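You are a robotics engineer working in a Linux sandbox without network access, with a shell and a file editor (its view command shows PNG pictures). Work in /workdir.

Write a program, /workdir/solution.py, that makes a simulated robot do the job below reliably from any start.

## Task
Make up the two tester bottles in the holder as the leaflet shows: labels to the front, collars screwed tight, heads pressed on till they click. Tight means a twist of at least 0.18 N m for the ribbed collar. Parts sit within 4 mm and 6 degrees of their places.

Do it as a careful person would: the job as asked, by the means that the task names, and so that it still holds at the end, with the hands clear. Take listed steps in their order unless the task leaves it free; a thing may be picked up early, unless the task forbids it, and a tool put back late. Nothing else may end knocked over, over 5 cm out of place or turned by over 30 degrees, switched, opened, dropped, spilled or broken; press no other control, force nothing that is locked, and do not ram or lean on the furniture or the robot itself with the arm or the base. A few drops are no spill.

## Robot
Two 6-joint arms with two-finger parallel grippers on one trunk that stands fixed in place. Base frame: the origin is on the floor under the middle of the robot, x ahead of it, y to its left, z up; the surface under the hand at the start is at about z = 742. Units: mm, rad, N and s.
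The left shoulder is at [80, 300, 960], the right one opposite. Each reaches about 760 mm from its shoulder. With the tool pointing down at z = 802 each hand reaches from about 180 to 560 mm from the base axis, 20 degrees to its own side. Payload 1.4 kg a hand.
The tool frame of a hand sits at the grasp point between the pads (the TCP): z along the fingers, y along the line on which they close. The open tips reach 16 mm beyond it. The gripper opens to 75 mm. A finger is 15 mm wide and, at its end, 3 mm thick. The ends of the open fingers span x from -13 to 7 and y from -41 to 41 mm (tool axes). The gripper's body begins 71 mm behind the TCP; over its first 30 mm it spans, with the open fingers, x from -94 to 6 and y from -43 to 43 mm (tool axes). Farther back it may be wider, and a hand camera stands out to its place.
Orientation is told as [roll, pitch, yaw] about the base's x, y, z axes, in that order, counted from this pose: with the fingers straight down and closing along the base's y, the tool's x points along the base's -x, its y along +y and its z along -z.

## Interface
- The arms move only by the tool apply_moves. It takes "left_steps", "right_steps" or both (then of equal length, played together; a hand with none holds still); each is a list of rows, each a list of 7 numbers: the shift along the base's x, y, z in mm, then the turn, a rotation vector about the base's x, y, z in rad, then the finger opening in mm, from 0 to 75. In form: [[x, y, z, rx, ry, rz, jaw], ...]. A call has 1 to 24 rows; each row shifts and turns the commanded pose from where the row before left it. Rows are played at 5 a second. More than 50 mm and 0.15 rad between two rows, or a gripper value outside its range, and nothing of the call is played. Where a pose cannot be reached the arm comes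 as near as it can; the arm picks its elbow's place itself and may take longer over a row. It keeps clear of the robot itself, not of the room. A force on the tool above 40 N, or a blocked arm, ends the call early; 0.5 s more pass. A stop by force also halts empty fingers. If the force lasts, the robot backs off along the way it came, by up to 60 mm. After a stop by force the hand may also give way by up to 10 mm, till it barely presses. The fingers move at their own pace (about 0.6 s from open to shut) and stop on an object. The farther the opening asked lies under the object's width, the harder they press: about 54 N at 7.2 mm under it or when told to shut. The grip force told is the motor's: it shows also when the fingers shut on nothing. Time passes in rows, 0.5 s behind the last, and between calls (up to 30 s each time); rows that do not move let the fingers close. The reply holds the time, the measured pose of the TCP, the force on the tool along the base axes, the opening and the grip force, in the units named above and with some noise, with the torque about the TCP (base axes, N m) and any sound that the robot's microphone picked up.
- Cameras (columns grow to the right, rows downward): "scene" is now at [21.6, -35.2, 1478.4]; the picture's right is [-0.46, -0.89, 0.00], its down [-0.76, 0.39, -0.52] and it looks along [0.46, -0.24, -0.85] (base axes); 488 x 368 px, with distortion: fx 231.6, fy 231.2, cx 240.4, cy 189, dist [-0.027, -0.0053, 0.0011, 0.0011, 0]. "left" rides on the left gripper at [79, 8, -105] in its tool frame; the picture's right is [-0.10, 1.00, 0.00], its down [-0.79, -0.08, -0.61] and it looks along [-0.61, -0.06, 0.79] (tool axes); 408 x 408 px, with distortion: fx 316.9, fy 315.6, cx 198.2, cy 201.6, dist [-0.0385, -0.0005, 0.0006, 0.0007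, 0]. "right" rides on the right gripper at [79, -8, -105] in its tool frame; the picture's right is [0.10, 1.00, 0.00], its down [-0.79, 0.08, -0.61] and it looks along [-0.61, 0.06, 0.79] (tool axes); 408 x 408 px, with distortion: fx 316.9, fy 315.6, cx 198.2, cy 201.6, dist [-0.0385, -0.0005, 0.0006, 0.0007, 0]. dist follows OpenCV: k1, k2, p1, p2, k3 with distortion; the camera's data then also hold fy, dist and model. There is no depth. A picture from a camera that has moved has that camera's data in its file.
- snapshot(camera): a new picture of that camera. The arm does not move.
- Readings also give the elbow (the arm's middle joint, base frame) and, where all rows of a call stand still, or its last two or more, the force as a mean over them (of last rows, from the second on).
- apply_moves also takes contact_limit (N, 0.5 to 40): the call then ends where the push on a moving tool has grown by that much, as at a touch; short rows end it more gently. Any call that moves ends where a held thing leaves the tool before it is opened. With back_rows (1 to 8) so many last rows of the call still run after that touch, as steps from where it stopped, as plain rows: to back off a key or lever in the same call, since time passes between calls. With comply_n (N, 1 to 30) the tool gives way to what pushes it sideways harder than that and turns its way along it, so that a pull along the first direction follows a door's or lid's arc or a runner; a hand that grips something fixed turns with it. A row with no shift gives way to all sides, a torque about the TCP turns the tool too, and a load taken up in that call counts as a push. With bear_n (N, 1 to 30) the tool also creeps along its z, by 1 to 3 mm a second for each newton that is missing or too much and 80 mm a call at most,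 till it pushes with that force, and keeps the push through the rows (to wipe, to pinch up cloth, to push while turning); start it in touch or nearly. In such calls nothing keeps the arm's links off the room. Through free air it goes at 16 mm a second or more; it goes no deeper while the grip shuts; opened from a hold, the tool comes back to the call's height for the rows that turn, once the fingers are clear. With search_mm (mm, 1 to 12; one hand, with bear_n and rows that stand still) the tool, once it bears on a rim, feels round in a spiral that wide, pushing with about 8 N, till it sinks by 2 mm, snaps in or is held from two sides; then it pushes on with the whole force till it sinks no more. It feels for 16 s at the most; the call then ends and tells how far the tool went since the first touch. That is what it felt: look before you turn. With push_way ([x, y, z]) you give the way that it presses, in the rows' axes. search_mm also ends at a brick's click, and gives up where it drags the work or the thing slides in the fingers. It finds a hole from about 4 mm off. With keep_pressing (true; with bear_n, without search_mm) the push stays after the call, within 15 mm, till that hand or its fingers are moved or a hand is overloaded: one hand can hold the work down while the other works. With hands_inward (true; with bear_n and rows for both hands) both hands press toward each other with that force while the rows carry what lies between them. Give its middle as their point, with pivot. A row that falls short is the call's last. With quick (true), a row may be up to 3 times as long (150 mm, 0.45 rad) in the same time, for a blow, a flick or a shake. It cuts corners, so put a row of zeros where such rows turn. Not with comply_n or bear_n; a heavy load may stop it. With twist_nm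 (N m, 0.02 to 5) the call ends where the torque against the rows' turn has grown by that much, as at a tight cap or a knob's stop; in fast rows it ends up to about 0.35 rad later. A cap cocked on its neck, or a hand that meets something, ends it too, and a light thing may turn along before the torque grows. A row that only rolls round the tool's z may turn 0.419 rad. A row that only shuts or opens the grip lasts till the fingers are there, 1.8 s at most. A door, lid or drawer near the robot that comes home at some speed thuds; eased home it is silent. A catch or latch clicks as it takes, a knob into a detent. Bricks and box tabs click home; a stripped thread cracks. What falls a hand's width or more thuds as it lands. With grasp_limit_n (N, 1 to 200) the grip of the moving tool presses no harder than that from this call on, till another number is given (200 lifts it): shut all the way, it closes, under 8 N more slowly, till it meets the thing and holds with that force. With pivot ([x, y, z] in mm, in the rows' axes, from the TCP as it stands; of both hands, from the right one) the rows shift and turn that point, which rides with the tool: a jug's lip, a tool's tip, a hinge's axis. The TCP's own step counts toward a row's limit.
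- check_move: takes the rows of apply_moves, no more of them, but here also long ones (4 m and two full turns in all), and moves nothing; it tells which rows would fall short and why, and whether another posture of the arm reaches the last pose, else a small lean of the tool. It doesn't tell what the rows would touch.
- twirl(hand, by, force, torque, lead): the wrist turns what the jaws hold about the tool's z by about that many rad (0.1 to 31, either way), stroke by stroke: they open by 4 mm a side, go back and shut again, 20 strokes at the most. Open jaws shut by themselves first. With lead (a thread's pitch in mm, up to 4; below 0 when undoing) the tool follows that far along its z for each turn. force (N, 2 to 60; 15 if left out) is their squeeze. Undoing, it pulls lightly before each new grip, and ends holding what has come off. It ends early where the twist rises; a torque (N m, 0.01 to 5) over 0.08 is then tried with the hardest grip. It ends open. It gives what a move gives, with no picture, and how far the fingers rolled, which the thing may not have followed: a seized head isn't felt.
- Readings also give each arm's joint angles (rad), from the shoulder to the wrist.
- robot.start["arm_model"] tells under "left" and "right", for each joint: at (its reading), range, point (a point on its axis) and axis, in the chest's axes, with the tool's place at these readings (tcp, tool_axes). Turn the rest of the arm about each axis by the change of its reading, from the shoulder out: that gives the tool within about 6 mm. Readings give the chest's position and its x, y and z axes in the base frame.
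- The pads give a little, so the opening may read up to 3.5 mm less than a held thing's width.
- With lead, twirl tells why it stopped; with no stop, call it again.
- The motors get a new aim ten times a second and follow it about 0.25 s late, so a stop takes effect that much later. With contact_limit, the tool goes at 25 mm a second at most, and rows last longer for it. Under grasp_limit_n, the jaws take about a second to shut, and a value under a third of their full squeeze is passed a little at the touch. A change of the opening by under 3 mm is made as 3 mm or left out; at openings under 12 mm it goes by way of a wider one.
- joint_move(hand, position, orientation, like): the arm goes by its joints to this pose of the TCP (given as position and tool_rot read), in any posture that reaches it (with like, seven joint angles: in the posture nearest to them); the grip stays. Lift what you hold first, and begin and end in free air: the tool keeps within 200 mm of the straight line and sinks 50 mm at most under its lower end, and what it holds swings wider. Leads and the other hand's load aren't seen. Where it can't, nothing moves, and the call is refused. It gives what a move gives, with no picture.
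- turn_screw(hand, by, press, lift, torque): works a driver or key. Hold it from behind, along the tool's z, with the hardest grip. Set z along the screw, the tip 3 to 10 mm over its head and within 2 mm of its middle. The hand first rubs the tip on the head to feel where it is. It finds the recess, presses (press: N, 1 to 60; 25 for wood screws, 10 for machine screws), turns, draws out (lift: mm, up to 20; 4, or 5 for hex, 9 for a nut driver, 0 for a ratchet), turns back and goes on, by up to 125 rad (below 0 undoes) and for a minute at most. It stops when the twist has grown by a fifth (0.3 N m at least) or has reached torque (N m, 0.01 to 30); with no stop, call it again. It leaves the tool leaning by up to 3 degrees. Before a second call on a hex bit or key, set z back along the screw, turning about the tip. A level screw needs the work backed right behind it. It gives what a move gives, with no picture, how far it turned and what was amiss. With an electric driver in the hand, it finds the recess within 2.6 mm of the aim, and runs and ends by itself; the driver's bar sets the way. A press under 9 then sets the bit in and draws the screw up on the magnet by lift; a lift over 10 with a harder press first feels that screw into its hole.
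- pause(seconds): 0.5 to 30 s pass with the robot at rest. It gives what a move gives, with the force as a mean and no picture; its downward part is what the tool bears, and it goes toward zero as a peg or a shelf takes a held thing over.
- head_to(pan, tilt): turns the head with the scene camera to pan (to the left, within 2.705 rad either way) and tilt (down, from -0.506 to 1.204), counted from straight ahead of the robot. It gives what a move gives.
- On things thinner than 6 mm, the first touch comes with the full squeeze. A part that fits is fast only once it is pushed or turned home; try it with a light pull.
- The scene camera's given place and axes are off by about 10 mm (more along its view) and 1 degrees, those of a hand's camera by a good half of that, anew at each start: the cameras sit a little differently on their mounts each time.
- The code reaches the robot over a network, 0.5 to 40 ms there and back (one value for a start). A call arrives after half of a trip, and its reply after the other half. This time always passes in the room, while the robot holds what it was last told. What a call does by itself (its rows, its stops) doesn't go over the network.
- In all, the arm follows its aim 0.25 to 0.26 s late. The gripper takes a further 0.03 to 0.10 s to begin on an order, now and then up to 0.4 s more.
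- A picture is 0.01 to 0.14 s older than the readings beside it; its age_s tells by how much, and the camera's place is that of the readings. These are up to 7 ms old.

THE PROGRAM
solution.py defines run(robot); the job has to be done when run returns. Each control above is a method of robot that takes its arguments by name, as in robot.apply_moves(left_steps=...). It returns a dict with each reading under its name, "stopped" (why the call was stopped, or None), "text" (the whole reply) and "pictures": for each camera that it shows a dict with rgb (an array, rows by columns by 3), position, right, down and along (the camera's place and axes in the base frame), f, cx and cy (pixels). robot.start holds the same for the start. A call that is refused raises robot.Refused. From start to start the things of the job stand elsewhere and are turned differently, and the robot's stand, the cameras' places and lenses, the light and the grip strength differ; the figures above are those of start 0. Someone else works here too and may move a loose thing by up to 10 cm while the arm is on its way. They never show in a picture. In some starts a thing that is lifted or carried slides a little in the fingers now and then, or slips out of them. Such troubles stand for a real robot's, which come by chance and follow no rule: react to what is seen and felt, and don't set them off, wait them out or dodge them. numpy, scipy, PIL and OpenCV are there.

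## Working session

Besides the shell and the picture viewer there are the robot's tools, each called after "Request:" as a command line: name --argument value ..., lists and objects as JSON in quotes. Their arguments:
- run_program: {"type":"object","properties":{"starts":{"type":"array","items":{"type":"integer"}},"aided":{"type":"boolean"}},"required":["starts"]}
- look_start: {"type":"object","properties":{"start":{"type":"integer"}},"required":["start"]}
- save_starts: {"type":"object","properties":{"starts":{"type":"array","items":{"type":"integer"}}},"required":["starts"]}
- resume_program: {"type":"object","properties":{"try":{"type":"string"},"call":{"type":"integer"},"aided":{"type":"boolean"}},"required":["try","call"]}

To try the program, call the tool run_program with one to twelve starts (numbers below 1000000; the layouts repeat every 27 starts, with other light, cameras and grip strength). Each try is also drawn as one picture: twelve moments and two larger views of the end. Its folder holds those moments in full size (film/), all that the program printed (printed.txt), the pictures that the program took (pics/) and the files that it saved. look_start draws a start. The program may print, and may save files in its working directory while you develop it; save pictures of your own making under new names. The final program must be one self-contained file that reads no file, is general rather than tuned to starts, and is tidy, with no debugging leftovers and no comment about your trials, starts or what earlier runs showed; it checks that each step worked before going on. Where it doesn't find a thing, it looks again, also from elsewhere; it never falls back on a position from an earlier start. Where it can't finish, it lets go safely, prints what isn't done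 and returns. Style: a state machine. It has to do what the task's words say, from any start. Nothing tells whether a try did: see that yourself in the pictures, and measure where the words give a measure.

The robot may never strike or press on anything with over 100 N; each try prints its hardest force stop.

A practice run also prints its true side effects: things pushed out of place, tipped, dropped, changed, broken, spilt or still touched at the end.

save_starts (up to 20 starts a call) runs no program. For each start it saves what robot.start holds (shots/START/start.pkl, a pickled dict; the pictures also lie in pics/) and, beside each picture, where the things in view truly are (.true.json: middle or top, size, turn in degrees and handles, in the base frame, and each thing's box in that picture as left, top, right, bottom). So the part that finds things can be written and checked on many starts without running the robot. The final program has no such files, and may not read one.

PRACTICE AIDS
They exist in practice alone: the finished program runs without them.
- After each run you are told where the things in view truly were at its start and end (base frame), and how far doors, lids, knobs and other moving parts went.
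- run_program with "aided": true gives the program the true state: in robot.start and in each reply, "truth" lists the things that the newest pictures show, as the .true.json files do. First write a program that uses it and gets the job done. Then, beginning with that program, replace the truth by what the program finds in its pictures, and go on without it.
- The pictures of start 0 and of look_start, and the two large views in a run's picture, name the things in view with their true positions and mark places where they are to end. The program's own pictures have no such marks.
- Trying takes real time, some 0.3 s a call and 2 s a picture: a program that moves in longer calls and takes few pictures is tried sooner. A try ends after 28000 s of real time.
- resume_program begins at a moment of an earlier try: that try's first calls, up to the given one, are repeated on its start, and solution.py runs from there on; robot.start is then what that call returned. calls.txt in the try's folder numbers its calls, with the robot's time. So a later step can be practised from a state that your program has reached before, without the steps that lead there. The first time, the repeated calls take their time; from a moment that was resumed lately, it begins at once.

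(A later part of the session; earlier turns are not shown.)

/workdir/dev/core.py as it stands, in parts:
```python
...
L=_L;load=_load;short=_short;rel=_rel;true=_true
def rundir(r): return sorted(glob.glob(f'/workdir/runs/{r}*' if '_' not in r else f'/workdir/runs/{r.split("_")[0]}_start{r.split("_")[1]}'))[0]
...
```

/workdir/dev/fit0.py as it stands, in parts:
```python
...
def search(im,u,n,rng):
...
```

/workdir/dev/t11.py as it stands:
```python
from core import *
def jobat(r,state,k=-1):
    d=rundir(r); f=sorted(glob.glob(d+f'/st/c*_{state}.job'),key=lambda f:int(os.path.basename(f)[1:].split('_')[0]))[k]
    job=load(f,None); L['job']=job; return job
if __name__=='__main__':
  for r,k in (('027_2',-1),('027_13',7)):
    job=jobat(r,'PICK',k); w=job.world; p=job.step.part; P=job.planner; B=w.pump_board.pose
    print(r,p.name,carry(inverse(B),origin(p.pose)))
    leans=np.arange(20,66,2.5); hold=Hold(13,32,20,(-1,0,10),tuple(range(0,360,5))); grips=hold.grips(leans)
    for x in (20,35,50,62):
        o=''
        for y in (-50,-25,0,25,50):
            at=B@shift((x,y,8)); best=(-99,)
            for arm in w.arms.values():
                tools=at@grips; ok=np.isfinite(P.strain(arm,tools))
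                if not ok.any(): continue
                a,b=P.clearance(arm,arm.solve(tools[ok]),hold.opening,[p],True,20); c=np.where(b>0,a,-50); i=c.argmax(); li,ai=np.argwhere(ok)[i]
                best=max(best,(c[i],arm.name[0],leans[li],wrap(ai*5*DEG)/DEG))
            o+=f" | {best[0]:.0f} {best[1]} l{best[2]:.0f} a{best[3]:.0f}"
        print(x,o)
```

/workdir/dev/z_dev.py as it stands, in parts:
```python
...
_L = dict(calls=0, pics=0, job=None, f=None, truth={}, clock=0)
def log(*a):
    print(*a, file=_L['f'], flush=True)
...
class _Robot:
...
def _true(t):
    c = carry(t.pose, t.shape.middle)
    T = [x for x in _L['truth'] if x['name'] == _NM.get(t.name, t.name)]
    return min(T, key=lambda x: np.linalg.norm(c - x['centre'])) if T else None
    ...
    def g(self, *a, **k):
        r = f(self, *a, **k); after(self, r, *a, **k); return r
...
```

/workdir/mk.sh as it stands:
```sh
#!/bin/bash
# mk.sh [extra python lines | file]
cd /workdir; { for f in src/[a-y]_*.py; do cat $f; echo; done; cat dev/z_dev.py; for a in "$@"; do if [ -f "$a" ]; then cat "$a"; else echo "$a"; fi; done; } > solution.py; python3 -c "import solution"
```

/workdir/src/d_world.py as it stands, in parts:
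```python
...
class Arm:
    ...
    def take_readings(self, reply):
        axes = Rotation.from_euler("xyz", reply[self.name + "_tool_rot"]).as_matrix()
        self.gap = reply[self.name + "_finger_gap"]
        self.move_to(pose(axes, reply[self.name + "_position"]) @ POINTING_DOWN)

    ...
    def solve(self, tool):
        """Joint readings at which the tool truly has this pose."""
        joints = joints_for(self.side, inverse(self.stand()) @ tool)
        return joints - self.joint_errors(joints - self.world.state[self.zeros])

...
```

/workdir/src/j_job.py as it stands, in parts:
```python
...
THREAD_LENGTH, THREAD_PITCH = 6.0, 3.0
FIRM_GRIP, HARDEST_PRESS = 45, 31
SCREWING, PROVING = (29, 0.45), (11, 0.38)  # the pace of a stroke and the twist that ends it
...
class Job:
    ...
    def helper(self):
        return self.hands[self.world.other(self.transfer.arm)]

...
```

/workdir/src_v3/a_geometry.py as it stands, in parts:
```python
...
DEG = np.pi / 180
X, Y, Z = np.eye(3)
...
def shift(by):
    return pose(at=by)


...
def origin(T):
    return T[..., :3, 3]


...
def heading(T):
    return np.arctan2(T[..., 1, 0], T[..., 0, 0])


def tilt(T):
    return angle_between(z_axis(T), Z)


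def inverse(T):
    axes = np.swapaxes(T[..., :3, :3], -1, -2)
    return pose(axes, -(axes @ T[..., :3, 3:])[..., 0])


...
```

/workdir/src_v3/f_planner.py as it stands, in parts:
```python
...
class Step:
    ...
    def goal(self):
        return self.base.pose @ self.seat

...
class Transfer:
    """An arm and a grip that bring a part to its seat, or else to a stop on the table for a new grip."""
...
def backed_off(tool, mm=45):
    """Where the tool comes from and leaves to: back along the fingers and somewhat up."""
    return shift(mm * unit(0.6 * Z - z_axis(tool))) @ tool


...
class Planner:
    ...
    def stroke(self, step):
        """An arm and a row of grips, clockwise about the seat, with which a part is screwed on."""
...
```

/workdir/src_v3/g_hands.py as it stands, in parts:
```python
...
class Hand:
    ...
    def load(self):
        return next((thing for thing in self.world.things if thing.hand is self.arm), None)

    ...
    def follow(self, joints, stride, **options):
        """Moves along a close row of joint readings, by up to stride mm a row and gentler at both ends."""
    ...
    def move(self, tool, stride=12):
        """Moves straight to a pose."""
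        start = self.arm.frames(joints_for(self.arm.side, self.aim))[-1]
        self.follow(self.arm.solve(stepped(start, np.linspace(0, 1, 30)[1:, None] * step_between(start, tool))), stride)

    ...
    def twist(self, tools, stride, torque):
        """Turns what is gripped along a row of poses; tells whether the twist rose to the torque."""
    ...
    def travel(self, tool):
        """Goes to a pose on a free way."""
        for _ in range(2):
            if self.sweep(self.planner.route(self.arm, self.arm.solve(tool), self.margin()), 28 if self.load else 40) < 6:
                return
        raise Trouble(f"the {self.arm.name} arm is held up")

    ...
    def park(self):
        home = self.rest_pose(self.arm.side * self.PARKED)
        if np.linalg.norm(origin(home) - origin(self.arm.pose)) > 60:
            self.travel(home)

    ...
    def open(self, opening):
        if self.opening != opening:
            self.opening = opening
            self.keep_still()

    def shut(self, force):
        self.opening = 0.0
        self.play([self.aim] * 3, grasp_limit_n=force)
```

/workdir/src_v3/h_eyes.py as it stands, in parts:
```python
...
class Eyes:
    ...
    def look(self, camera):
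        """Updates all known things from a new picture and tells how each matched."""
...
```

```bash
cd /workdir && cat dev/ys2.py; cat > dev/ys3.py <<'E'
import re,sys,glob,collections,numpy as np
C=collections.Counter();ev=[]
for d in sorted(glob.glob('/workdir/runs/02[5-9]_start*')+glob.glob('/workdir/runs/03*_start*')):
    try: lines=open(d+'/log.txt').read().split('\n')
    except: continue
    st=None;last=None;prev=None;seated=False
    for l in lines:
        m=re.match(r'== (\w+) step(\d+)',l)
        if m: st=m[1];last=None;seated=False;continue
        m=re.search(r' Y(\d+)$',l)
        if st!='TIGHTEN' or not m: continue
        y=int(m[1]);dy=0 if last is None else (y-last+120)%360-120;last=y
        kind='twist' if 'twist_nm' in l else 'shut' if 'grasp_limit' in l else 'open' if 'd[0. 0. 0.]' in l else 'back'
        if kind=='twist':
            row=re.search(r'row (\d+)',l); row=int(row[1]) if row else 99
            tw=('S' if '0.45' in l.split('->')[0] else 'Pshort' if row<=7 else 'Plong'); seated|=row<99; twl=l; tdy=dy
        if seated and kind!='twist':
            C[(kind,tw,'back' if dy<-2 else 'fwd' if dy>2 else 'ok')]+=1
            if dy<-2 and kind!='shut': print(d[-12:],kind,tw,dy,'twist dy',tdy,re.search(r'F\[.*?g\S+',twl)[0],'row',row)
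for k in sorted(C): print(k,C[k])
E
python3 dev/ys3.py
```

```text
import re,sys,glob,numpy as np
rows=[]
for d in sorted(sum((glob.glob(f'/workdir/runs/{a}_start*') for a in sys.argv[1:]),[])):
    L=[l for l in open(d+'/log.txt') if re.search(r' Y\d+$',l.rstrip())]
    Y=[int(l.split(' Y')[-1]) for l in L];w=lambda a:(a+180)%360-180
    for i,l in enumerate(L):
        if 'torque grew' in l and i+2<len(L):
            row=int(re.search(r'row (\d+)',l)[1]);M=eval(re.search(r'M(\[.*?\])',l)[1]);g=re.search(r' g(\S+)',l)[1]
            F=re.search(r'F\[(.*?)\]',l)[1].split()
            back=float(re.search(r' r\[(.*?)\]',L[i+2])[1].split()[2])
            nxt=w(Y[i+3]-Y[i+2]) if i+3<len(L) and 'grasp' in L[i+3] else None
            rows.append((d.split('start')[1],l.split()[2],'S' if '0.45' in l.split('->')[0] else 'P',row,back,w(Y[i]-Y[i-1]),w(Y[i+1]-Y[i]),w(Y[i+2]-Y[i+1]),nxt,g,M,F))
for r in rows:
    if min(r[6],r[7],r[8] or 0)<-2: print(*r)
print(len(rows),sum(r[2]=='P' for r in rows))
for r in rows:
    if r[2]=='P' and not min(r[6],r[7],r[8] or 0)<-2: print(f'{r[3]}/{r[4]:.0f}/{r[5]}/{r[9]}',end='  ')
/025_start11 open Pshort -6 twist dy 1 F[-1.7  2.2 -0.7] M[-0.01, -0.03, 0.03] g31.2/22.4 row 3
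/025_start12 open S -26 twist dy 80 F[ 1.9 -0.5  2. ] M[0.02, 0.05, 0.03] g30.4/35.6 row 18
/025_start15 open S -16 twist dy 39 F[ 0.6 -1.  -0.6] M[-0.04, -0.01, -0.02] g30.1/32.5 row 12
/025_start15 open Plong -14 twist dy 30 F[-0.2 -0.7  0.1] M[0.0, -0.01, 0.02] g30.1/21.1 row 24
/025_start15 open S -6 twist dy 79 F[ 2.   1.4 -1.2] M[-0.03, 0.09, 0.0] g30.6/36.4 row 18
/025_start16 open S -18 twist dy 81 F[ 2.3 -1.2  1.2] M[0.09, 0.05, 0.01] g30.0/33.8 row 20
/025_start18 open Pshort -4 twist dy 2 F[-3.7  4.2  0.2] M[-0.05, 0.0, -0.04] g30.4/19.9 row 4
/025_start18 open Plong -22 twist dy 15 F[-3.3  2.1  0.8] M[-0.01, -0.07, 0.03] g31.5/20.8 row 11
/025_start18 open Pshort -16 twist dy 7 F[-3.4 -0.6 -0.3] M[0.04, -0.01, 0.0] g30.4/21.0 row 6
/025_start23 open S -21 twist dy 82 F[2.1 2.5 1.3] M[-0.05, 0.08, 0.04] g30.0/33.4 row 22
s/025_start9 open S -7 twist dy 79 F[ 2.2 -1.5  1.8] M[0.04, 0.06, 0.01] g31.0/33.7 row 18
/027_start13 open S -12 twist dy 80 F[1.8 2.  0.6] M[-0.02, 0.06, 0.05] g30.1/39.6 row 18
/027_start13 open Plong -13 twist dy 10 F[-3.1 -0.8  0. ] M[0.0, -0.02, -0.02] g30.3/39.7 row 9
/027_start13 open Pshort -16 twist dy 9 F[ 5.2  2.4 -0.3] M[-0.02, 0.02, 0.05] g30.1/39.2 row 7
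/027_start21 open S -48 twist dy 62 F[1.9 1.8 2.6] M[-0.03, 0.07, 0.04] g31.0/42.9 row 15
s/027_start3 open Pshort -8 twist dy 6 F[-3.4 -0.7  0. ] M[-0.02, -0.04, 0.01] g30.1/43.7 row 6
s/029_start0 open Pshort -3 twist dy 4 F[-0.5  0.5  0.2] M[-0.01, -0.01, 0.08] g30.7/42.8 row 6
s/029_start1 open Plong -13 twist dy 9 F[-1.  -0.6 -0.9] M[0.02, 0.03, 0.09] g31.1/40.2 row 8
/029_start20 open Pshort -14 twist dy 6 F[-1.5  0.   0.6] M[0.01, 0.07, 0.08] g31.2/40.3 row 6
/029_start20 open Pshort -20 twist dy 2 F[-0.6 -0.8  0.3] M[0.0, 0.1, 0.11] g31.1/41.1 row 3
/029_start22 open S -19 twist dy 78 F[ 3.1 -1.1  0.8] M[0.07, 0.1, 0.0] g30.0/40.0 row 18
/029_start22 open Plong -17 twist dy 17 F[-0.5  0.8 -0.2] M[-0.03, 0.06, 0.1] g30.6/41.8 row 12
/029_start22 open Plong -7 twist dy 17 F[-2.   2.6 -0.2] M[-0.08, 0.0, 0.02] g30.6/43.1 row 12
/029_start22 open Plong -23 twist dy 14 F[-2.2  2.6  0.5] M[-0.01, -0.09, 0.02] g30.3/43.1 row 10
/029_start22 open Pshort -7 twist dy 8 F[-2.   1.5 -0.8] M[0.02, -0.05, 0.04] g30.0/42.4 row 7
/029_start25 open Pshort -22 twist dy 5 F[-1.3  1.  -0.3] M[-0.02, -0.01, 0.03] g30.2/40.5 row 5
/029_start25 open Pshort -17 twist dy 8 F[-2.5  2.4  0. ] M[0.01, -0.03, 0.01] g30.2/41.0 row 7
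/029_start26 open Plong -19 twist dy 24 F[-1.1  0.6  1.1] M[0.0, -0.01, 0.05] g31.0/40.3 row 16
/029_start26 open Plong -14 twist dy 10 F[-3.2 -0.9  0.5] M[0.02, 0.01, 0.03] g29.8/34.4 row 13
s/029_start4 open Pshort -7 twist dy 9 F[-2.4 -0.7 -0.1] M[0.03, 0.02, 0.06] g31.0/41.8 row 7
s/029_start6 open Pshort -38 twist dy 1 F[-3.2 -0.9 -0.4] M[0.07, 0.02, 0.0] g30.0/43.2 row 5
s/029_start9 open S -30 twist dy 78 F[ 1.7 -0.6  0.8] M[0.02, 0.14, -0.02] g31.0/40.8 row 18
('back', 'Plong', 'ok') 53
('back', 'Pshort', 'ok') 194
('back', 'S', 'ok') 63
('open', 'Plong', 'back') 9
('open', 'Plong', 'ok') 44
('open', 'Pshort', 'back') 13
('open', 'Pshort', 'ok') 180
('open', 'S', 'back') 10
('open', 'S', 'ok') 53
('shut', 'Plong', 'back') 12
('shut', 'Plong', 'ok') 41
('shut', 'Pshort', 'back') 21
('shut', 'Pshort', 'fwd') 1
('shut', 'Pshort', 'ok') 109
('shut', 'S', 'back') 16
('shut', 'S', 'ok') 47
```

```bash
cd /workdir && for s in 22 25 20 6; do grep -E '^== (TIGHTEN|CHOOSE step6)' runs/029_start$s/log.txt | tr '\n' ' '; echo; done; cat dev/fr.py | head -60; ls dev/e*.py; grep -n 'EXPERIMENT' -l dev/*.py
```

```text
== CHOOSE step6 collar call296 cpu77 == CHOOSE step6 collar call343 cpu84 == TIGHTEN step6 collar call344 cpu85 == CHOOSE step6 collar call415 cpu86 == TIGHTEN step7 collar call481 cpu96 
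== CHOOSE step6 collar call258 cpu60 == CHOOSE step6 collar call299 cpu67 == TIGHTEN step6 collar call300 cpu67 == CHOOSE step6 collar call391 cpu69 == TIGHTEN step7 collar call444 cpu76 
== CHOOSE step6 collar call306 cpu65 == CHOOSE step6 collar call338 cpu71 == TIGHTEN step6 collar call339 cpu72 == CHOOSE step6 collar call389 cpu73 == TIGHTEN step7 collar call443 cpu81 
== CHOOSE step6 collar call301 cpu58 == CHOOSE step6 collar call352 cpu67 == TIGHTEN step6 collar call353 cpu68 == CHOOSE step6 collar call395 cpu69 == TIGHTEN step7 collar call452 cpu78 
from core import *
import pickle
for run in ('007_start9','007_start6','007_start14'):
  st,log=pickle.load(open(f'../runs/{run}/log.pkl','rb'))
  for h,s in (('left',1),('right',-1)):
    C=link_frames(s,np.array([l[1][h] for l in log]))[-1];tag=np.array([l[0] for l in log])
    R=np.array([pose(Rotation.from_euler("xyz", l[2][h + "_tool_rot"]).as_matrix(), l[2][h + "_position"]) @ POINTING_DOWN for l in log])
    k=np.array([1000]*3+[1]*3)
    E=step_between(R,C)*k;dR=step_between(R[:-1],R[1:])*k;dC=step_between(C[:-1],C[1:])*k
    J=np.array([np.delete(l[2][h+'_joint angles'],2) for l in log])*1000
    if run=='007_start6' and s==-1:
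        for i in range(1,44): print(tag[i][0],round(log[i][2]['clock']-log[i-1][2]['clock'],1),dC[i-1].round(1) if tag[i]=='small' else '',dR[i-1].round(1) if tag[i]!='big' else '','E',E[i].round(1))
    print(run,h,E.mean(0),E.std(0))
dev/e1.py
dev/e10.py
dev/e11.py
dev/e12.py
dev/e2.py
dev/e3.py
dev/e4.py
dev/e5.py
dev/e6.py
dev/e7.py
dev/e8.py
dev/e9.py
dev/exlib.py
dev/e10.py
dev/e11.py
dev/e12.py
dev/e5.py
dev/e6.py
dev/e7.py
dev/e8.py
dev/e9.py
dev/x_body.py
dev/z_dev.py
```

```bash
cd /workdir && cat > dev/t15.py <<'E'
from t11 import *
import re
# grip attitude of the tightening strokes against the count of back-turns
for r in sorted(glob.glob('/workdir/runs/02[79]_start*')):
    r=r.split('/')[-1].replace('start','')
    d=rundir(r); txt=open(d+'/log.txt').read()
    for f in sorted(glob.glob(d+'/st/c*_TIGHTEN.job')):
        n=int(os.path.basename(f)[1:].split('_')[0])
        sec=re.search(rf'== TIGHTEN step\d+ \w+ call{n} .*?\n==',txt,re.S)[0]
        Ys=[int(x) for x in re.findall(r' Y(\d+)\n',sec)]; dy=(np.diff(Ys)+120)%360-120
        gaps=[float(x) for x in re.findall(r'twist_nm.*? g([\d.]+)/',sec)]
        job=load(f,None); L['job']=job
        arm,tools=job.planner.stroke(job.step)
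        print(r,n,arm.name[0],'lean',round(180-tilt(tools[0])/DEG),'az0',round(np.arctan2(tools[0][1,2],tools[0][0,2])/DEG),len(tools),'back',(dy<-2).sum(),'gaps',*gaps[-9:])
E
cd dev && python3 t15.py
```

```text
027_11 317 l lean 40 az0 20 12 back 0 gaps 30.2 30.2 30.6 30.6 30.6 30.8 30.8 31.2 31.0
027_11 410 r lean 40 az0 80 12 back 1 gaps 31.0 31.0 31.0 31.0 31.2 31.2 31.2 31.0 30.8
027_13 296 l lean 40 az0 20 12 back 0 gaps 31.1 30.9 31.1 30.9 30.9 30.9 30.8 30.4 30.1
027_13 387 r lean 40 az0 90 12 back 5 gaps 30.3 30.8 30.1 30.1 30.8 29.9 30.1 30.4 30.6
027_2 332 l lean 50 az0 10 12 back 0 gaps 30.2 30.0 30.0 30.0 30.0 30.0 30.5 31.0 31.0
027_21 335 l lean 30 az0 30 12 back 0 gaps 30.5 30.5 30.6 30.8 31.0 31.0 31.0 31.0 31.0
027_21 425 r lean 50 az0 90 11 back 1 gaps 31.1 31.0 30.4 30.4 31.0 31.0 30.6 31.0 31.1
027_24 324 l lean 50 az0 20 12 back 0 gaps 29.8 30.4 29.8 30.1 29.8 30.1 30.7 30.1 30.1
027_24 452 r lean 50 az0 90 12 back 0 gaps 31.0 31.0 31.0 31.0 31.0 31.0 30.7 30.1 30.1
027_25 291 l lean 50 az0 30 12 back 0 gaps 30.9 30.9 30.9 30.9 30.8 30.8 30.2 30.2 30.2
027_25 394 r lean 50 az0 90 12 back 0 gaps 30.2 30.2 30.2 30.2 30.2 30.0 30.0 30.6 30.7
027_3 338 l lean 50 az0 10 12 back 0 gaps 31.0 30.8 30.8 30.4 30.3 30.3 30.1 30.1 30.1
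027_3 457 r lean 40 az0 80 12 back 2 gaps 30.0 30.1 30.1 30.1 30.1 29.8 30.0 30.8 30.6
029_0 416 r lean 20 az0 70 12 back 1 gaps 31.1 30.7 30.7 30.7 30.3 30.3 30.0 30.0 30.0
029_0 503 r lean 30 az0 60 12 back 1 gaps 31.1 31.1 31.1 31.1 31.1 31.1 30.7 30.7 30.3
029_1 361 l lean 40 az0 20 12 back 2 gaps 31.1 31.1 31.1 31.1 31.1 31.1 30.8 31.1 31.1
029_1 495 r lean 40 az0 80 12 back 2 gaps 31.1 31.1 31.1 30.8 30.8 31.1 30.8 30.8 30.5
029_11 315 l lean 40 az0 20 12 back 0 gaps 30.8 30.8 30.6 30.4 30.2 30.0 30.0 30.8 30.6
029_11 408 r lean 40 az0 80 12 back 0 gaps 30.2 30.0 30.0 30.0 30.0 30.0 30.6 30.8 31.0
029_19 296 l lean 50 az0 30 12 back 0 gaps 30.4 30.4 30.1 30.1 30.1 30.1 29.8 30.7 30.7
029_19 391 r lean 50 az0 80 11 back 0 gaps 30.1 31.0 31.0 30.4 30.1 30.7 31.0 30.7 30.7
029_2 325 l lean 50 az0 10 12 back 0 gaps 31.2 31.0 31.0 31.0 31.0 31.0 31.0 30.8 30.5
029_2 414 r lean 30 az0 80 12 back 0 gaps 30.5 30.5 30.5 30.2 30.0 30.0 30.0 30.0 30.0
029_20 339 l lean 40 az0 20 12 back 2 gaps 30.8 30.7 30.6 30.4 30.6 30.9 30.7 30.2 30.0
029_20 443 r lean 40 az0 80 12 back 6 gaps 30.6 31.2 30.0 31.1 30.3 30.9 30.9 30.6 30.6
029_22 344 l lean 60 az0 10 12 back 8 gaps 30.6 30.6 30.6 30.3 31.2 30.0 30.0 30.9 30.9
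029_22 481 r lean 30 az0 70 12 back 0 gaps 30.9 30.9 30.9 30.9 30.9 30.9 30.9 30.9 30.9
029_25 300 l lean 50 az0 30 12 back 10 gaps 30.2 30.9 30.2 30.3 30.2 30.2 30.2 30.9 30.9
029_25 444 r lean 50 az0 90 12 back 1 gaps 30.0 30.2 30.2 30.0 30.4 30.2 30.0 30.7 30.6
029_26 316 l lean 50 az0 10 12 back 1 gaps 31.0 31.0 31.0 31.0 31.0 30.8 30.1 30.1 30.1
029_26 427 r lean 30 az0 70 12 back 7 gaps 31.0 31.0 31.2 31.0 31.0 29.8 30.1 31.0 31.0
029_4 284 l lean 30 az0 30 12 back 0 gaps 31.0 31.0 31.0 30.7 30.7 30.7 30.7 30.7 31.0
029_4 378 r lean 50 az0 90 12 back 2 gaps 31.0 31.0 31.0 31.0 31.0 31.0 31.0 30.7 30.7
029_6 353 l lean 50 az0 20 12 back 0 gaps 30.8 30.8 30.8 30.8 31.2 31.2 31.2 31.2 30.8
029_6 452 r lean 40 az0 80 12 back 2 gaps 30.8 30.8 30.4 30.0 30.0 30.0 30.0 30.0 30.0
029_9 324 l lean 40 az0 30 12 back 1 gaps 30.6 30.8 30.8 31.0 31.0 31.0 31.0 31.2 31.0
029_9 415 r lean 50 az0 90 12 back 0 gaps 31.2 31.2 31.2 31.0 31.2 31.2 31.2 30.4 30.2
```

```bash
cd /workdir && cat > dev/e13.py <<'E'
def EXPERIMENT(job):
    self=job; step, world = self.step, self.world
    arm, tools = self.planner.stroke(step)
    grips, swept = inverse(step.goal) @ tools, np.abs(np.unwrap(heading(tools)) - heading(tools[0]))
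    self.transfer = Transfer(arm, step.hold, grips[0])
    hand, proud = self.hand, np.clip(origin(step.offset)[2], 0, step.proud)
    self.helper.park()
    hand.open(min(hand.opening, step.hold.opening))
    hand.travel(backed_off(shift(proud * Z) @ tools[0]))
    hand.open(step.hold.opening)
    self.eyes.look(arm.name)
    hand.move(shift(proud * Z) @ step.goal @ grips[0])
    self.eyes.look(arm.name)
    log('TRUTH', hand.reply.get('truth'))
    def note(tag):
        _L['truth']=hand.reply['truth']; a,b,h=_true(step.part),_true(step.base),_true(world.holder)
        log(f"@@ {tag} Y{(b['yaw']-a['yaw'])%360:.0f} b{b['yaw']} t{b.get('tilt')} c{a['centre']} h{h and h['yaw']} hand{heading(arm.read_pose)/DEG:.1f} {origin(arm.read_pose)} g{arm.gap}/{hand.reply[arm.name+'_finger_force']} M{hand.reply[arm.name+'_moment']}")
    resisted=False; n=0
    while n<100:
        heights = np.maximum(proud - swept / (2 * np.pi) * THREAD_PITCH, 0)
        tools = shift(heights[:, None] * Z) @ step.goal @ grips
        k='ABABC'[n//2%5] if resisted else 'A'
        if k=='B': hand.shut(5); note('B touch')
        hand.shut(FIRM_GRIP); note(k+' shut')
        start = arm.pose
        if k!='C':
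            resisted = hand.twist(shift(-0.7 * Z * (proud > 0)) @ tools, *(PROVING if resisted else SCREWING)); note(k+' twist')
            if n<2: log(hand.reply['text'])
        turned = -heading(arm.pose @ inverse(start))
        if k=='B': hand.shut(5); note('B relax')
        hand.open(step.hold.opening); note(k+' open')
        proud = 0.0 if resisted else heights[-1]
        hand.follow(arm.solve(shift(proud * Z) @ step.goal @ grips[swept <= max(turned, 0)][::-1]), 45); note(k+' back')
        n+=resisted or n>0
E
./mk.sh dev/e13.py "RESUME='/workdir/runs/029_start25/st/c300_TIGHTEN.job'"
```

```text
(no output)
```

Request:
resume_program --try "029_start25" --call 300 --aided true

```text
start 25: the program ran to its end; ended at 1045 s after 490 calls; force stops 0; side effects: none; picture: runs/030_start25/film.png
truly, at the start (base frame, mm): green bottle middle [534.0, 226.0, 832.0], turned 3.0 degrees; green neck ring middle [501.0, 359.0, 758.0], turned 104.0 degrees; pump middle [594.0, -184.0, 856.0], turned -89.0 degrees; pink bottle middle [560.0, 326.0, 832.0], turned -97.0 degrees; pink neck ring middle [454.0, 241.0, 758.0], turned 26.0 degrees; pump middle [595.0, -254.0, 856.0], turned -89.0 degrees; ribbed collar middle [505.0, -142.0, 762.0], turned -89.0 degrees; pump head middle [494.0, -244.0, 763.0], turned -89.0 degrees; ribbed collar middle [506.0, -194.0, 762.0], turned -89.0 degrees; pump head middle [494.0, -294.0, 763.0], turned -89.0 degrees; pump board middle [546.0, -219.0, 828.0], turned -89.0 degrees; bottle holder middle [513.0, 35.0, 770.0], turned -89.0 degrees; teal t-shirt middle [769.0, -425.0, 771.0], its own corners (two of the hem, then the upper outer ends) [[832.0, -443.0, 745.0], [803.0, -356.0,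 745.0], [772.0, -329.0, 745.0], [814.0, -507.0, 745.0]], the middle of its top edge [669.0, -406.0, 745.0], 20% lying open; bottle board middle [514.0, 281.0, 748.0], turned -97.0 degrees
truly, at the end (base frame, mm): green bottle middle [517.0, 85.0, 836.0], turned -91.0 degrees; green neck ring middle [517.0, 85.0, 890.0], turned 20.0 degrees; pump middle [517.0, 85.0, 860.0], turned -45.0 degrees; pink bottle middle [518.0, -14.0, 836.0], turned -89.0 degrees; pink neck ring middle [518.0, -14.0, 890.0], turned 2.0 degrees; pump middle [518.0, -15.0, 860.0], turned -59.0 degrees; ribbed collar middle [505.0, -142.0, 762.0], turned -89.0 degrees; pump head middle [494.0, -244.0, 763.0], turned -89.0 degrees; ribbed collar middle [517.0, 85.0, 911.0], turned -154.0 degrees; pump head middle [494.0, -294.0, 763.0], turned -89.0 degrees; bottle holder middle [513.0, 35.0, 770.0], turned -89.0 degrees; bottle board middle [514.0, 281.0, 748.0], turned -97.0 degrees; tester leaflet middle [839.0, 19.0, 876.0], turned -95.0 degrees; pump board middle [546.0, -219.0, 828.0], turned -89.0 degrees
```

```bash
cd /workdir; grep TRUTH runs/030_start25/log.txt | grep -o -E "\{'name': 'ribbed[^}]*\}" | head -2; grep -m1 -A1 -E '^stopped|the torque grew.{60}' runs/030_start25/log.txt | cut -c1-400; python3 - <<'E'
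import re,collections
L=[l.rstrip() for l in open('/workdir/runs/030_start25/log.txt') if l.startswith('@@')]
C=collections.Counter();prev=None
for i,l in enumerate(L):
    y=int(re.search(r' Y(\d+)',l)[1]); tag=' '.join(l.split()[1:3])
    if prev is not None and i>28:
        dy=(y-prev+180)%360-180
        C[tag,'back' if dy<-2 else 'fwd' if dy>2 else 'ok']+=1
    prev=y
for k in sorted(C): print(k,C[k])
print(' '.join(l.split()[1]+l.split()[2][:2]+re.search(r' Y(\d+)',l)[1] for l in L[24:200]))
E
```

```text
{'name': 'ribbed collar', 'centre': [505.0, -142.0, 762.0], 'size': [32.0, 30.0, 20.0], 'yaw': -89.0, 'tilt': 0, 'foot_top_z': [752.0, 772.0]}
{'name': 'ribbed collar', 'centre': [516.0, 85.0, 917.0], 'size': [32.0, 30.0, 20.0], 'yaw': -108.0, 'tilt': 0, 'foot_top_z': [907.0, 927.0]}
stopped in row 18 (left hand): the torque grew by the amount asked; the commanded pose is now the measured one
   c333 t440 l n2 d[0. 0. 0.] r[0. 0. 0.] j48  -> [517.7  88.4 917.3] F[-3.   0.6 -0.2] M[0.01, -0.02, -0.03] g48.1/0.1   Y32
('A back', 'ok') 39
('A open', 'back') 1
('A open', 'ok') 38
('A shut', 'back') 1
('A shut', 'ok') 37
('A twist', 'fwd') 4
('A twist', 'ok') 35
('B back', 'ok') 40
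('B open', 'ok') 40
('B relax', 'ok') 40
('B shut', 'ok') 40
('B touch', 'ok') 40
('B twist', 'fwd') 1
('B twist', 'ok') 39
('C back', 'ok') 20
('C open', 'ok') 20
('C shut', 'back') 1
('C shut', 'ok') 19
Ash314 Atw31 Aop32 Aba32 Ash31 Atw33 Aop33 Aba33 Bto33 Bsh33 Btw33 Bre33 Bop33 Bba33 Bto33 Bsh33 Btw34 Bre34 Bop34 Bba34 Ash28 Atw30 Aop21 Aba21 Ash21 Atw32 Aop32 Aba32 Bto32 Bsh32 Btw32 Bre32 Bop32 Bba32 Bto32 Bsh32 Btw34 Bre34 Bop34 Bba34 Csh26 Cop25 Cba25 Csh25 Cop25 Cba25 Ash25 Atw29 Aop29 Aba29 Ash28 Atw33 Aop33 Aba33 Bto33 Bsh33 Btw34 Bre34 Bop34 Bba34 Bto35 Bsh35 Btw35 Bre35 Bop35 Bba35 Ash35 Atw36 Aop36 Aba36 Ash36 Atw37 Aop37 Aba37 Bto37 Bsh37 Btw38 Bre38 Bop38 Bba38 Bto38 Bsh38 Btw40 Bre39 Bop39 Bba39 Csh39 Cop39 Cba39 Csh39 Cop39 Cba39 Ash39 Atw40 Aop40 Aba40 Ash40 Atw40 Aop40 Aba40 Bto41 Bsh41 Btw51 Bre51 Bop51 Bba51 Bto51 Bsh51 Btw52 Bre52 Bop52 Bba52 Ash52 Atw52 Aop53 Aba53 Ash53 Atw53 Aop53 Aba53 Bto53 Bsh53 Btw53 Bre53 Bop53 Bba53 Bto53 Bsh53 Btw55 Bre54 Bop55 Bba55 Csh54 Cop54 Cba54 Csh54 Cop55 Cba55 Ash55 Atw55 Aop55 Aba55 Ash55 Atw58 Aop58 Aba58 Bto58 Bsh58 Btw59 Bre59 Bop58 Bba58 Bto58 Bsh58 Btw59 Bre59 Bop59 Bba59 Ash59 Atw59 Aop59 Aba59 Ash58 Atw59 Aop58 Aba58 Bto58 Bsh58 Btw59 Bre59 Bop59 Bba59 Bto59 Bsh59 Btw59 Bre59
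```

```bash
cd /workdir && grep '^@@' runs/030_start25/log.txt | sed -n '25,27p;33,52p;62,70p' | cut -c4-140; grep '^@@.* twist' runs/030_start25/log.txt | sed -E 's/.* Y([0-9]+) b(-?[0-9]+).* g([0-9.]+)\/.*/\1:\2:\3/' | tr '\n' ' '; grep -c heard runs/030_start25/log.txt
```

```text
A shut Y314 b-91.0 t0 c[517.0, 86.0, 911.0] h-89.0 hand-150.6 [512.2  81.4 920.4] g30.3/40.7 M[0.01, 0.13, 0.01]
A twist Y31 b-90.0 t1 c[518.0, 86.0, 911.0] h-89.0 hand131.4 [517.9  87.6 917.6] g30.2/39.7 M[0.02, 0.08, -0.02]
A open Y32 b-90.0 t0 c[517.0, 85.0, 911.0] h-89.0 hand130.8 [517.7  88.4 917.3] g48.1/0.1 M[0.01, -0.02, -0.03]
B touch Y33 b-89.0 t0 c[517.0, 85.0, 911.0] h-89.0 hand-151.5 [513.2  80.7 920.2] g31.3/7.3 M[0.0, 0.0, 0.01]
B shut Y33 b-89.0 t0 c[517.0, 85.0, 911.0] h-89.0 hand-151.5 [513.2  80.8 920.2] g30.7/43.5 M[0.0, -0.01, -0.03]
B twist Y33 b-91.0 t0 c[516.0, 86.0, 911.0] h-89.0 hand-159.1 [513.9  83.5 919.8] g30.2/40.2 M[0.0, 0.0, 0.08]
B relax Y33 b-91.0 t0 c[516.0, 86.0, 911.0] h-89.0 hand-159.1 [513.8  83.2 919.8] g30.6/8.3 M[0.02, 0.0, 0.04]
B open Y33 b-91.0 t0 c[517.0, 85.0, 911.0] h-89.0 hand-159.6 [513.9  83.7 918.9] g48.5/0.1 M[0.01, -0.02, -0.01]
B back Y33 b-91.0 t0 c[517.0, 85.0, 911.0] h-89.0 hand-151.6 [513.2  81.1 920.3] g48.5/0.1 M[-0.03, -0.01, -0.03]
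B touch Y33 b-91.0 t0 c[517.0, 85.0, 911.0] h-89.0 hand-151.6 [513.7  81.5 920. ] g31.5/6.9 M[0.02, 0.01, -0.04]
B shut Y33 b-91.0 t0 c[517.0, 86.0, 911.0] h-89.0 hand-151.5 [513.6  81.6 920. ] g30.8/43.0 M[0.06, 0.0, 0.02]
B twist Y34 b-91.0 t0 c[517.0, 86.0, 912.0] h-89.0 hand-154.8 [514.7  82.9 920.7] g30.6/41.3 M[-0.06, 0.01, -0.06]
B relax Y34 b-91.0 t0 c[517.0, 86.0, 912.0] h-89.0 hand-154.8 [514.8  83.2 921. ] g30.9/9.1 M[0.04, -0.01, 0.01]
B open Y34 b-91.0 t0 c[517.0, 85.0, 911.0] h-89.0 hand-154.8 [514.9  83.3 921.1] g48.0/0.1 M[-0.03, 0.01, -0.01]
B back Y34 b-91.0 t0 c[517.0, 85.0, 911.0] h-89.0 hand-150.8 [512.4  80.9 920.3] g48.0/0.1 M[0.0, -0.02, 0.01]
A shut Y28 b-91.0 t1 c[518.0, 87.0, 911.0] h-89.0 hand-150.4 [512.7  81.  920.1] g30.6/40.5 M[-0.03, 0.04, 0.0]
A twist Y30 b-90.0 t1 c[518.0, 88.0, 911.0] h-89.0 hand-150.7 [512.9  83.4 920. ] g30.4/39.8 M[-0.01, -0.02, 0.03]
A open Y21 b-90.0 t0 c[517.0, 85.0, 911.0] h-89.0 hand-150.6 [512.8  83.4 920. ] g48.4/0.0 M[-0.02, 0.02, -0.03]
A back Y21 b-90.0 t0 c[517.0, 85.0, 911.0] h-89.0 hand-151.1 [512.5  81.  920.6] g48.4/0.0 M[0.02, 0.01, -0.01]
A shut Y21 b-90.0 t0 c[517.0, 85.0, 911.0] h-89.0 hand-151.3 [512.9  80.7 920.8] g30.2/41.0 M[0.02, 0.11, -0.02]
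A twist Y32 b-90.0 t0 c[517.0, 87.0, 911.0] h-89.0 hand-161.4 [514.1  83.8 920.9] g30.2/40.7 M[-0.04, 0.0, 0.0]
A open Y32 b-90.0 t0 c[517.0, 85.0, 911.0] h-89.0 hand-161.4 [514.1  83.7 921. ] g48.1/0.0 M[0.0, 0.01, 0.0]
A back Y32 b-90.0 t0 c[517.0, 85.0, 911.0] h-89.0 hand-151.0 [512.5  81.  919.9] g48.1/0.0 M[-0.01, 0.01, -0.04]
B relax Y34 b-90.0 t1 c[517.0, 87.0, 911.0] h-89.0 hand-152.0 [513.7  83.  920.8] g31.3/9.3 M[0.0, -0.03, 0.01]
B open Y34 b-90.0 t0 c[517.0, 85.0, 911.0] h-89.0 hand-152.0 [513.8  83.1 920.8] g48.4/0.1 M[0.02, -0.02, -0.02]
B back Y34 b-90.0 t0 c[517.0, 85.0, 911.0] h-89.0 hand-150.5 [512.3  80.8 920.3] g48.4/0.2 M[0.01, 0.03, 0.0]
C shut Y26 b-91.0 t0 c[518.0, 85.0, 912.0] h-89.0 hand-150.3 [513.3  80.5 919.8] g30.3/40.6 M[0.01, -0.06, 0.08]
C open Y25 b-91.0 t0 c[517.0, 86.0, 911.0] h-89.0 hand-150.5 [513.   80.6 920.6] g48.4/0.0 M[-0.04, -0.02, 0.01]
C back Y25 b-91.0 t0 c[517.0, 86.0, 911.0] h-89.0 hand-150.5 [513.1  81.2 921. ] g48.4/0.1 M[0.0, -0.03, 0.01]
C shut Y25 b-91.0 t0 c[517.0, 85.0, 911.0] h-89.0 hand-150.4 [512.9  80.9 920.4] g30.2/40.5 M[-0.02, 0.02, -0.03]
C open Y25 b-91.0 t0 c[517.0, 86.0, 911.0] h-89.0 hand-150.6 [513.2  80.8 921.2] g48.2/0.1 M[0.02, -0.02, -0.02]
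C back Y25 b-91.0 t0 c[517.0, 86.0, 911.0] h-89.0 hand-150.7 [513.2  80.9 921.1] g48.2/0.1 M[0.03, -0.02, 0.0]
127:-91:30.4 236:-91:30.4 346:-91:30.2 96:-91:30.2 205:-91:30.0 314:-91:30.2 31:-90:30.2 33:-90:30.2 33:-91:30.2 34:-91:30.6 30:-90:30.4 32:-90:30.2 32:-91:30.6 34:-90:30.7 29:-91:30.2 33:-91:30.2 34:-91:30.8 35:-91:30.6 36:-91:30.9 37:-91:31.1 38:-91:30.9 40:-90:31.1 40:-91:31.1 40:-91:31.1 51:-91:30.9 52:-91:30.7 52:-91:30.7 53:-91:30.7 53:-91:30.6 55:-90:30.6 55:-91:30.6 58:-91:30.2 59:-91:30.2 59:-91:30.2 59:-91:30.2 59:-91:30.2 59:-91:30.2 59:-91:30.2 59:-91:30.2 59:-91:30.2 59:-91:30.2 59:-91:30.2 60:-91:30.2 59:-91:30.2 60:-91:30.2 59:-91:30.2 60:-91:30.2 60:-91:30.2 59:-91:30.2 59:-91:30.2 60:-91:30.2 60:-91:30.2 60:-91:30.2 61:-91:30.2 61:-91:30.2 62:-91:30.2 62:-91:30.2 61:-91:30.2 62:-91:30.2 62:-91:30.2 62:-90:30.2 61:-91:30.2 61:-91:30.2 61:-91:30.2 61:-91:30.2 62:-91:30.2 62:-91:30.2 62:-91:30.2 62:-91:30.2 62:-91:30.2 62:-91:30.2 62:-91:30.2 61:-91:30.2 62:-91:30.2 61:-92:30.2 62:-90:30.2 62:-91:30.2 62:-91:30.2 62:-90:30.2 62:-91:30.2 62:-91:30.2 61:-91:30.2 62:-91:30.2 64:-91:30.2 63:-92:30.2 64:-91:30.2 0
```

```bash
cd /workdir && python3 - <<'E'
s=open('dev/e13.py').read()
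i=s.index('    resisted=False; n=0')
s=s[:i]+'''    resisted=False
    while not resisted:
        heights = np.maximum(proud - swept / (2 * np.pi) * THREAD_PITCH, 0)
        tools = shift(heights[:, None] * Z) @ step.goal @ grips
        hand.shut(FIRM_GRIP)
        start = arm.pose
        resisted = hand.twist(shift(-0.7 * Z * (proud > 0)) @ tools, *SCREWING)
        turned = -heading(arm.pose @ inverse(start))
        hand.open(step.hold.opening)
        proud = 0.0 if resisted else heights[-1]
        if not resisted: hand.follow(arm.solve(shift(proud * Z) @ step.goal @ grips[swept <= max(turned, 0)][::-1]), 45)
    rnd=np.random.default_rng(1); tools=step.goal@grips; i=int(turned/DEG/10)
    for n in range(96):
        k='ABD'[n%3]
        if k=='A': off=shift(rnd.normal(0,1.5,3)*(X+Y))
        if k!='A': hand.shut(5); note(k+' touch')
        hand.shut(FIRM_GRIP); note(k+' shut')
        hand.follow(arm.solve(tools[i-2:i][::-1]),45); note(k+' undo')
        hand.twist(off@tools[i-2:], *SCREWING); note(k+' twist')
        if k=='B': hand.shut(5); note('B relax')
        if k=='D':
            hand.reply=self.robot.apply_moves(**{arm.name+'_steps':[[0]*6+[j] for j in (25,28,31,34,37)]}); arm.take_readings(hand.reply); note('D relax')
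        hand.open(step.hold.opening); note(k+' open')
'''
open('dev/e14.py','w').write(s)
E
./mk.sh dev/e14.py "RESUME='/workdir/runs/029_start25/st/c300_TIGHTEN.job'"
```

```text
(no output)
```

Request:
resume_program --try "029_start25" --call 300 --aided true

```text
start 25: the program ran to its end; ended at 1439 s after 545 calls; force stops 0; side effects: none; picture: runs/031_start25/film.png
truly, at the start (base frame, mm): green bottle middle [534.0, 226.0, 832.0], turned 3.0 degrees; green neck ring middle [501.0, 359.0, 758.0], turned 104.0 degrees; pump middle [594.0, -184.0, 856.0], turned -89.0 degrees; pink bottle middle [560.0, 326.0, 832.0], turned -97.0 degrees; pink neck ring middle [454.0, 241.0, 758.0], turned 26.0 degrees; pump middle [595.0, -254.0, 856.0], turned -89.0 degrees; ribbed collar middle [505.0, -142.0, 762.0], turned -89.0 degrees; pump head middle [494.0, -244.0, 763.0], turned -89.0 degrees; ribbed collar middle [506.0, -194.0, 762.0], turned -89.0 degrees; pump head middle [494.0, -294.0, 763.0], turned -89.0 degrees; pump board middle [546.0, -219.0, 828.0], turned -89.0 degrees; bottle holder middle [513.0, 35.0, 770.0], turned -89.0 degrees; teal t-shirt middle [769.0, -425.0, 771.0], its own corners (two of the hem, then the upper outer ends) [[832.0, -443.0, 745.0], [803.0, -356.0, 745.0], [772.0, -329.0, 745.0], [814.0, -507.0, 745.0]], the middle of its top edge [669.0, -406.0, 745.0], 20% lying open; bottle board middle [514.0, 281.0, 748.0], turned -97.0 degrees
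truly, at the end (base frame, mm): green bottle middle [518.0, 86.0, 836.0], turned -90.0 degrees; green neck ring middle [518.0, 86.0, 890.0], turned 86.0 degrees; pump middle [517.0, 85.0, 860.0], turned -46.0 degrees; pink bottle middle [519.0, -14.0, 836.0], turned -89.0 degrees; pink neck ring middle [519.0, -14.0, 890.0], turned 2.0 degrees; pump middle [519.0, -15.0, 860.0], turned -59.0 degrees; ribbed collar middle [505.0, -142.0, 762.0], turned -89.0 degrees; pump head middle [494.0, -244.0, 763.0], turned -89.0 degrees; ribbed collar middle [518.0, 86.0, 911.0], turned -70.0 degrees; pump head middle [494.0, -294.0, 763.0], turned -89.0 degrees; bottle holder middle [513.0, 35.0, 770.0], turned -89.0 degrees; bottle board middle [514.0, 281.0, 748.0], turned -97.0 degrees; tester leaflet middle [839.0, 19.0, 876.0], turned -95.0 degrees; pump board middle [546.0, -219.0, 828.0], turned -89.0 degrees
```

```bash
cd /workdir; cat > dev/ys4.py <<'E'
import re,collections,sys
L=[l.rstrip() for l in open(f'/workdir/runs/{sys.argv[1]}/log.txt') if l.startswith('@@')]
C=collections.defaultdict(list);prev=None
for i,l in enumerate(L):
    y=int(re.search(r' Y(\d+)',l)[1]); tag=' '.join(l.split()[1:3])
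    if prev is not None: C[tag].append(y if 'twist' in tag else (y-prev+180)%360-180)
    prev=y
for k in sorted(C):
    if 'undo' not in k: print(k,*C[k])
E
python3 dev/ys4.py 031_start25; tail -3 runs/031_start25/log.txt | cut -c1-200
```

```text
A open 0 0 -1 1 0 0 0 0 0 0 -17 1 -7 0 0 0 0 0 0 0 0 1 0 0 1 0 0 0 -1 0 0 0
A shut 0 0 0 0 0 1 0 -1 0 0 0 -6 0 0 0 1 0 0 0 0 0 0 0 0 0 0 0 0 0 0 0
A twist 31 32 32 30 32 33 33 32 31 31 34 22 16 8 5 2 1 359 358 358 356 353 350 348 347 346 346 344 344 342 341 341
B open 0 0 0 0 0 -1 0 1 0 0 0 0 0 0 0 0 0 1 0 0 0 0 0 0 0 0 0 0 0 0 0 0
B relax 0 0 0 0 0 1 0 0 0 0 0 0 0 0 -1 0 0 0 0 0 0 0 0 0 0 0 1 0 0 0 0 0
B shut 0 0 0 0 0 0 0 0 0 0 0 0 0 0 0 0 0 0 0 0 0 0 0 0 0 0 0 0 0 0 0 0
B touch 0 0 0 0 0 0 -1 0 0 0 -6 -1 0 0 0 0 0 0 -1 0 0 0 0 0 0 0 0 0 0 0 0 -1
B twist 33 32 31 31 32 32 32 32 31 33 26 22 8 7 5 2 1 359 357 357 355 353 349 348 347 346 345 344 343 342 341 340
D open 0 0 0 0 0 0 0 0 0 0 0 0 0 0 0 0 0 0 0 0 0 0 0 0 0 0 0 0 0 0 0 0
D relax 0 0 -1 0 1 0 0 1 0 0 1 0 0 0 0 0 0 0 0 0 0 0 -1 -1 0 0 0 -1 0 -1 0 0
D shut 0 0 0 0 0 0 0 0 0 0 0 0 0 0 0 0 0 0 0 0 0 0 0 0 0 0 0 0 0 0 0 0
D touch -1 -1 0 0 0 1 0 0 0 0 0 0 0 0 0 1 0 0 0 1 0 0 0 0 1 0 0 0 0 0 0 0
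D twist 31 31 32 31 30 32 32 31 31 31 23 22 8 6 3 1 0 359 357 356 354 352 349 348 347 346 345 344 342 342 341 340
   c845 t1439 l n2 d[0. 0. 0.] r[0. 0. 0.] j48  -> [517.   90.6 916.3] F[-0.3 -0.1  0.2] M[0.0, 0.01, -0.01] g48.4/0.1   Y340
@@ D open Y340 b-90.0 t0 c[518.0, 86.0, 911.0] h-89.0 hand99.1 [517.   90.6 916.3] g48.4/0.1 M[0.0, 0.01, -0.01]
end calls845 pics2 cpu4
```

```bash
cd /workdir && python3 - <<'E'
import re
L=[l.rstrip() for l in open('/workdir/runs/031_start25/log.txt') if l.startswith('@@')]
Y=[int(re.search(r' Y(\d+)',l)[1]) for l in L]
for i in range(1,len(L)):
    if (Y[i]-Y[i-1]+180)%360-180<-3 and 'undo' not in L[i]:
        for l in L[i-1:i+2]: print(l[3:130])
        print()
print(*[re.sub(r'.* (Y\d+) \S+ (t\d) c\[(\d+)\S+ (\d+).* g([\d.]+).*',r'\1\2:\3,\4:\5',l) for l in L[:150] if 'twist' in l])
E
```

```text
A twist Y34 b-89.0 t1 c[520.0, 85.0, 911.0] h-89.0 hand124.5 [519.9  86.8 917.3] g30.3/40.8 M[0.04, 0.07, 0.0]
A open Y17 b-88.0 t0 c[517.0, 85.0, 911.0] h-89.0 hand124.5 [519.5  87.2 917.3] g48.4/0.0 M[-0.01, -0.01, -0.03]
B touch Y11 b-89.0 t1 c[520.0, 86.0, 911.0] h-89.0 hand124.4 [520.1  87.5 917.4] g31.5/6.8 M[-0.01, 0.05, -0.01]

A open Y17 b-88.0 t0 c[517.0, 85.0, 911.0] h-89.0 hand124.5 [519.5  87.2 917.3] g48.4/0.0 M[-0.01, -0.01, -0.03]
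B touch Y11 b-89.0 t1 c[520.0, 86.0, 911.0] h-89.0 hand124.4 [520.1  87.5 917.4] g31.5/6.8 M[-0.01, 0.05, -0.01]
B shut Y11 b-89.0 t1 c[520.0, 86.0, 911.0] h-89.0 hand124.4 [520.2  87.7 917.4] g30.9/37.8 M[0.02, 0.02, 0.01]

D open Y22 b-91.0 t0 c[517.0, 85.0, 911.0] h-89.0 hand100.0 [520.1  88.7 916.9] g48.2/0.0 M[0.02, 0.0, -0.01]
A shut Y16 b-91.0 t1 c[520.0, 84.0, 911.0] h-89.0 hand99.2 [521.4  87.5 918. ] g30.8/41.1 M[-0.1, -0.05, 0.01]
A undo Y320 b-88.0 t1 c[519.0, 85.0, 911.0] h-89.0 hand157.9 [515.9  84.5 919.5] g30.8/41.3 M[-0.03, 0.01, -0.08]

A twist Y16 b-91.0 t1 c[518.0, 82.0, 911.0] h-89.0 hand98.1 [519.3  86.1 917.8] g30.8/40.7 M[0.02, -0.06, 0.11]
A open Y9 b-90.0 t0 c[517.0, 85.0, 911.0] h-89.0 hand98.1 [519.2  85.6 918.2] g47.8/0.0 M[-0.01, 0.0, 0.03]
B touch Y9 b-90.0 t0 c[517.0, 85.0, 911.0] h-89.0 hand98.0 [519.2  85.6 917.9] g31.9/6.8 M[0.03, -0.01, 0.05]

Y31t1:518,86:30.0 Y33t1:519,87:30.2 Y31t1:519,85:30.0 Y32t1:518,87:30.0 Y32t1:519,86:30.2 Y31t1:519,86:30.2 Y32t1:519,86:30.2 Y31t1:519,85:30.2 Y32t1:518,87:30.2 Y30t1:519,85:30.3 Y31t1:519,86:30.4 Y31t1:519,85:30.4 Y32t1:518,87:30.4 Y32t1:519,86:30.6 Y30t1:519,85:30.4 Y33t1:519,86:30.6 Y32t1:520,85:30.4 Y32t1:520,86:30.6 Y33t1:518,87:30.6 Y32t1:519,85:30.6 Y32t1:519,86:30.6 Y32t1:518,88:30.6 Y32t1:520,85:30.6 Y31t1:519,86:30.4 Y31t0:518,85:30.4 Y31t0:517,85:30.4 Y31t0:517,86:30.2 Y31t0:518,85:30.3
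```

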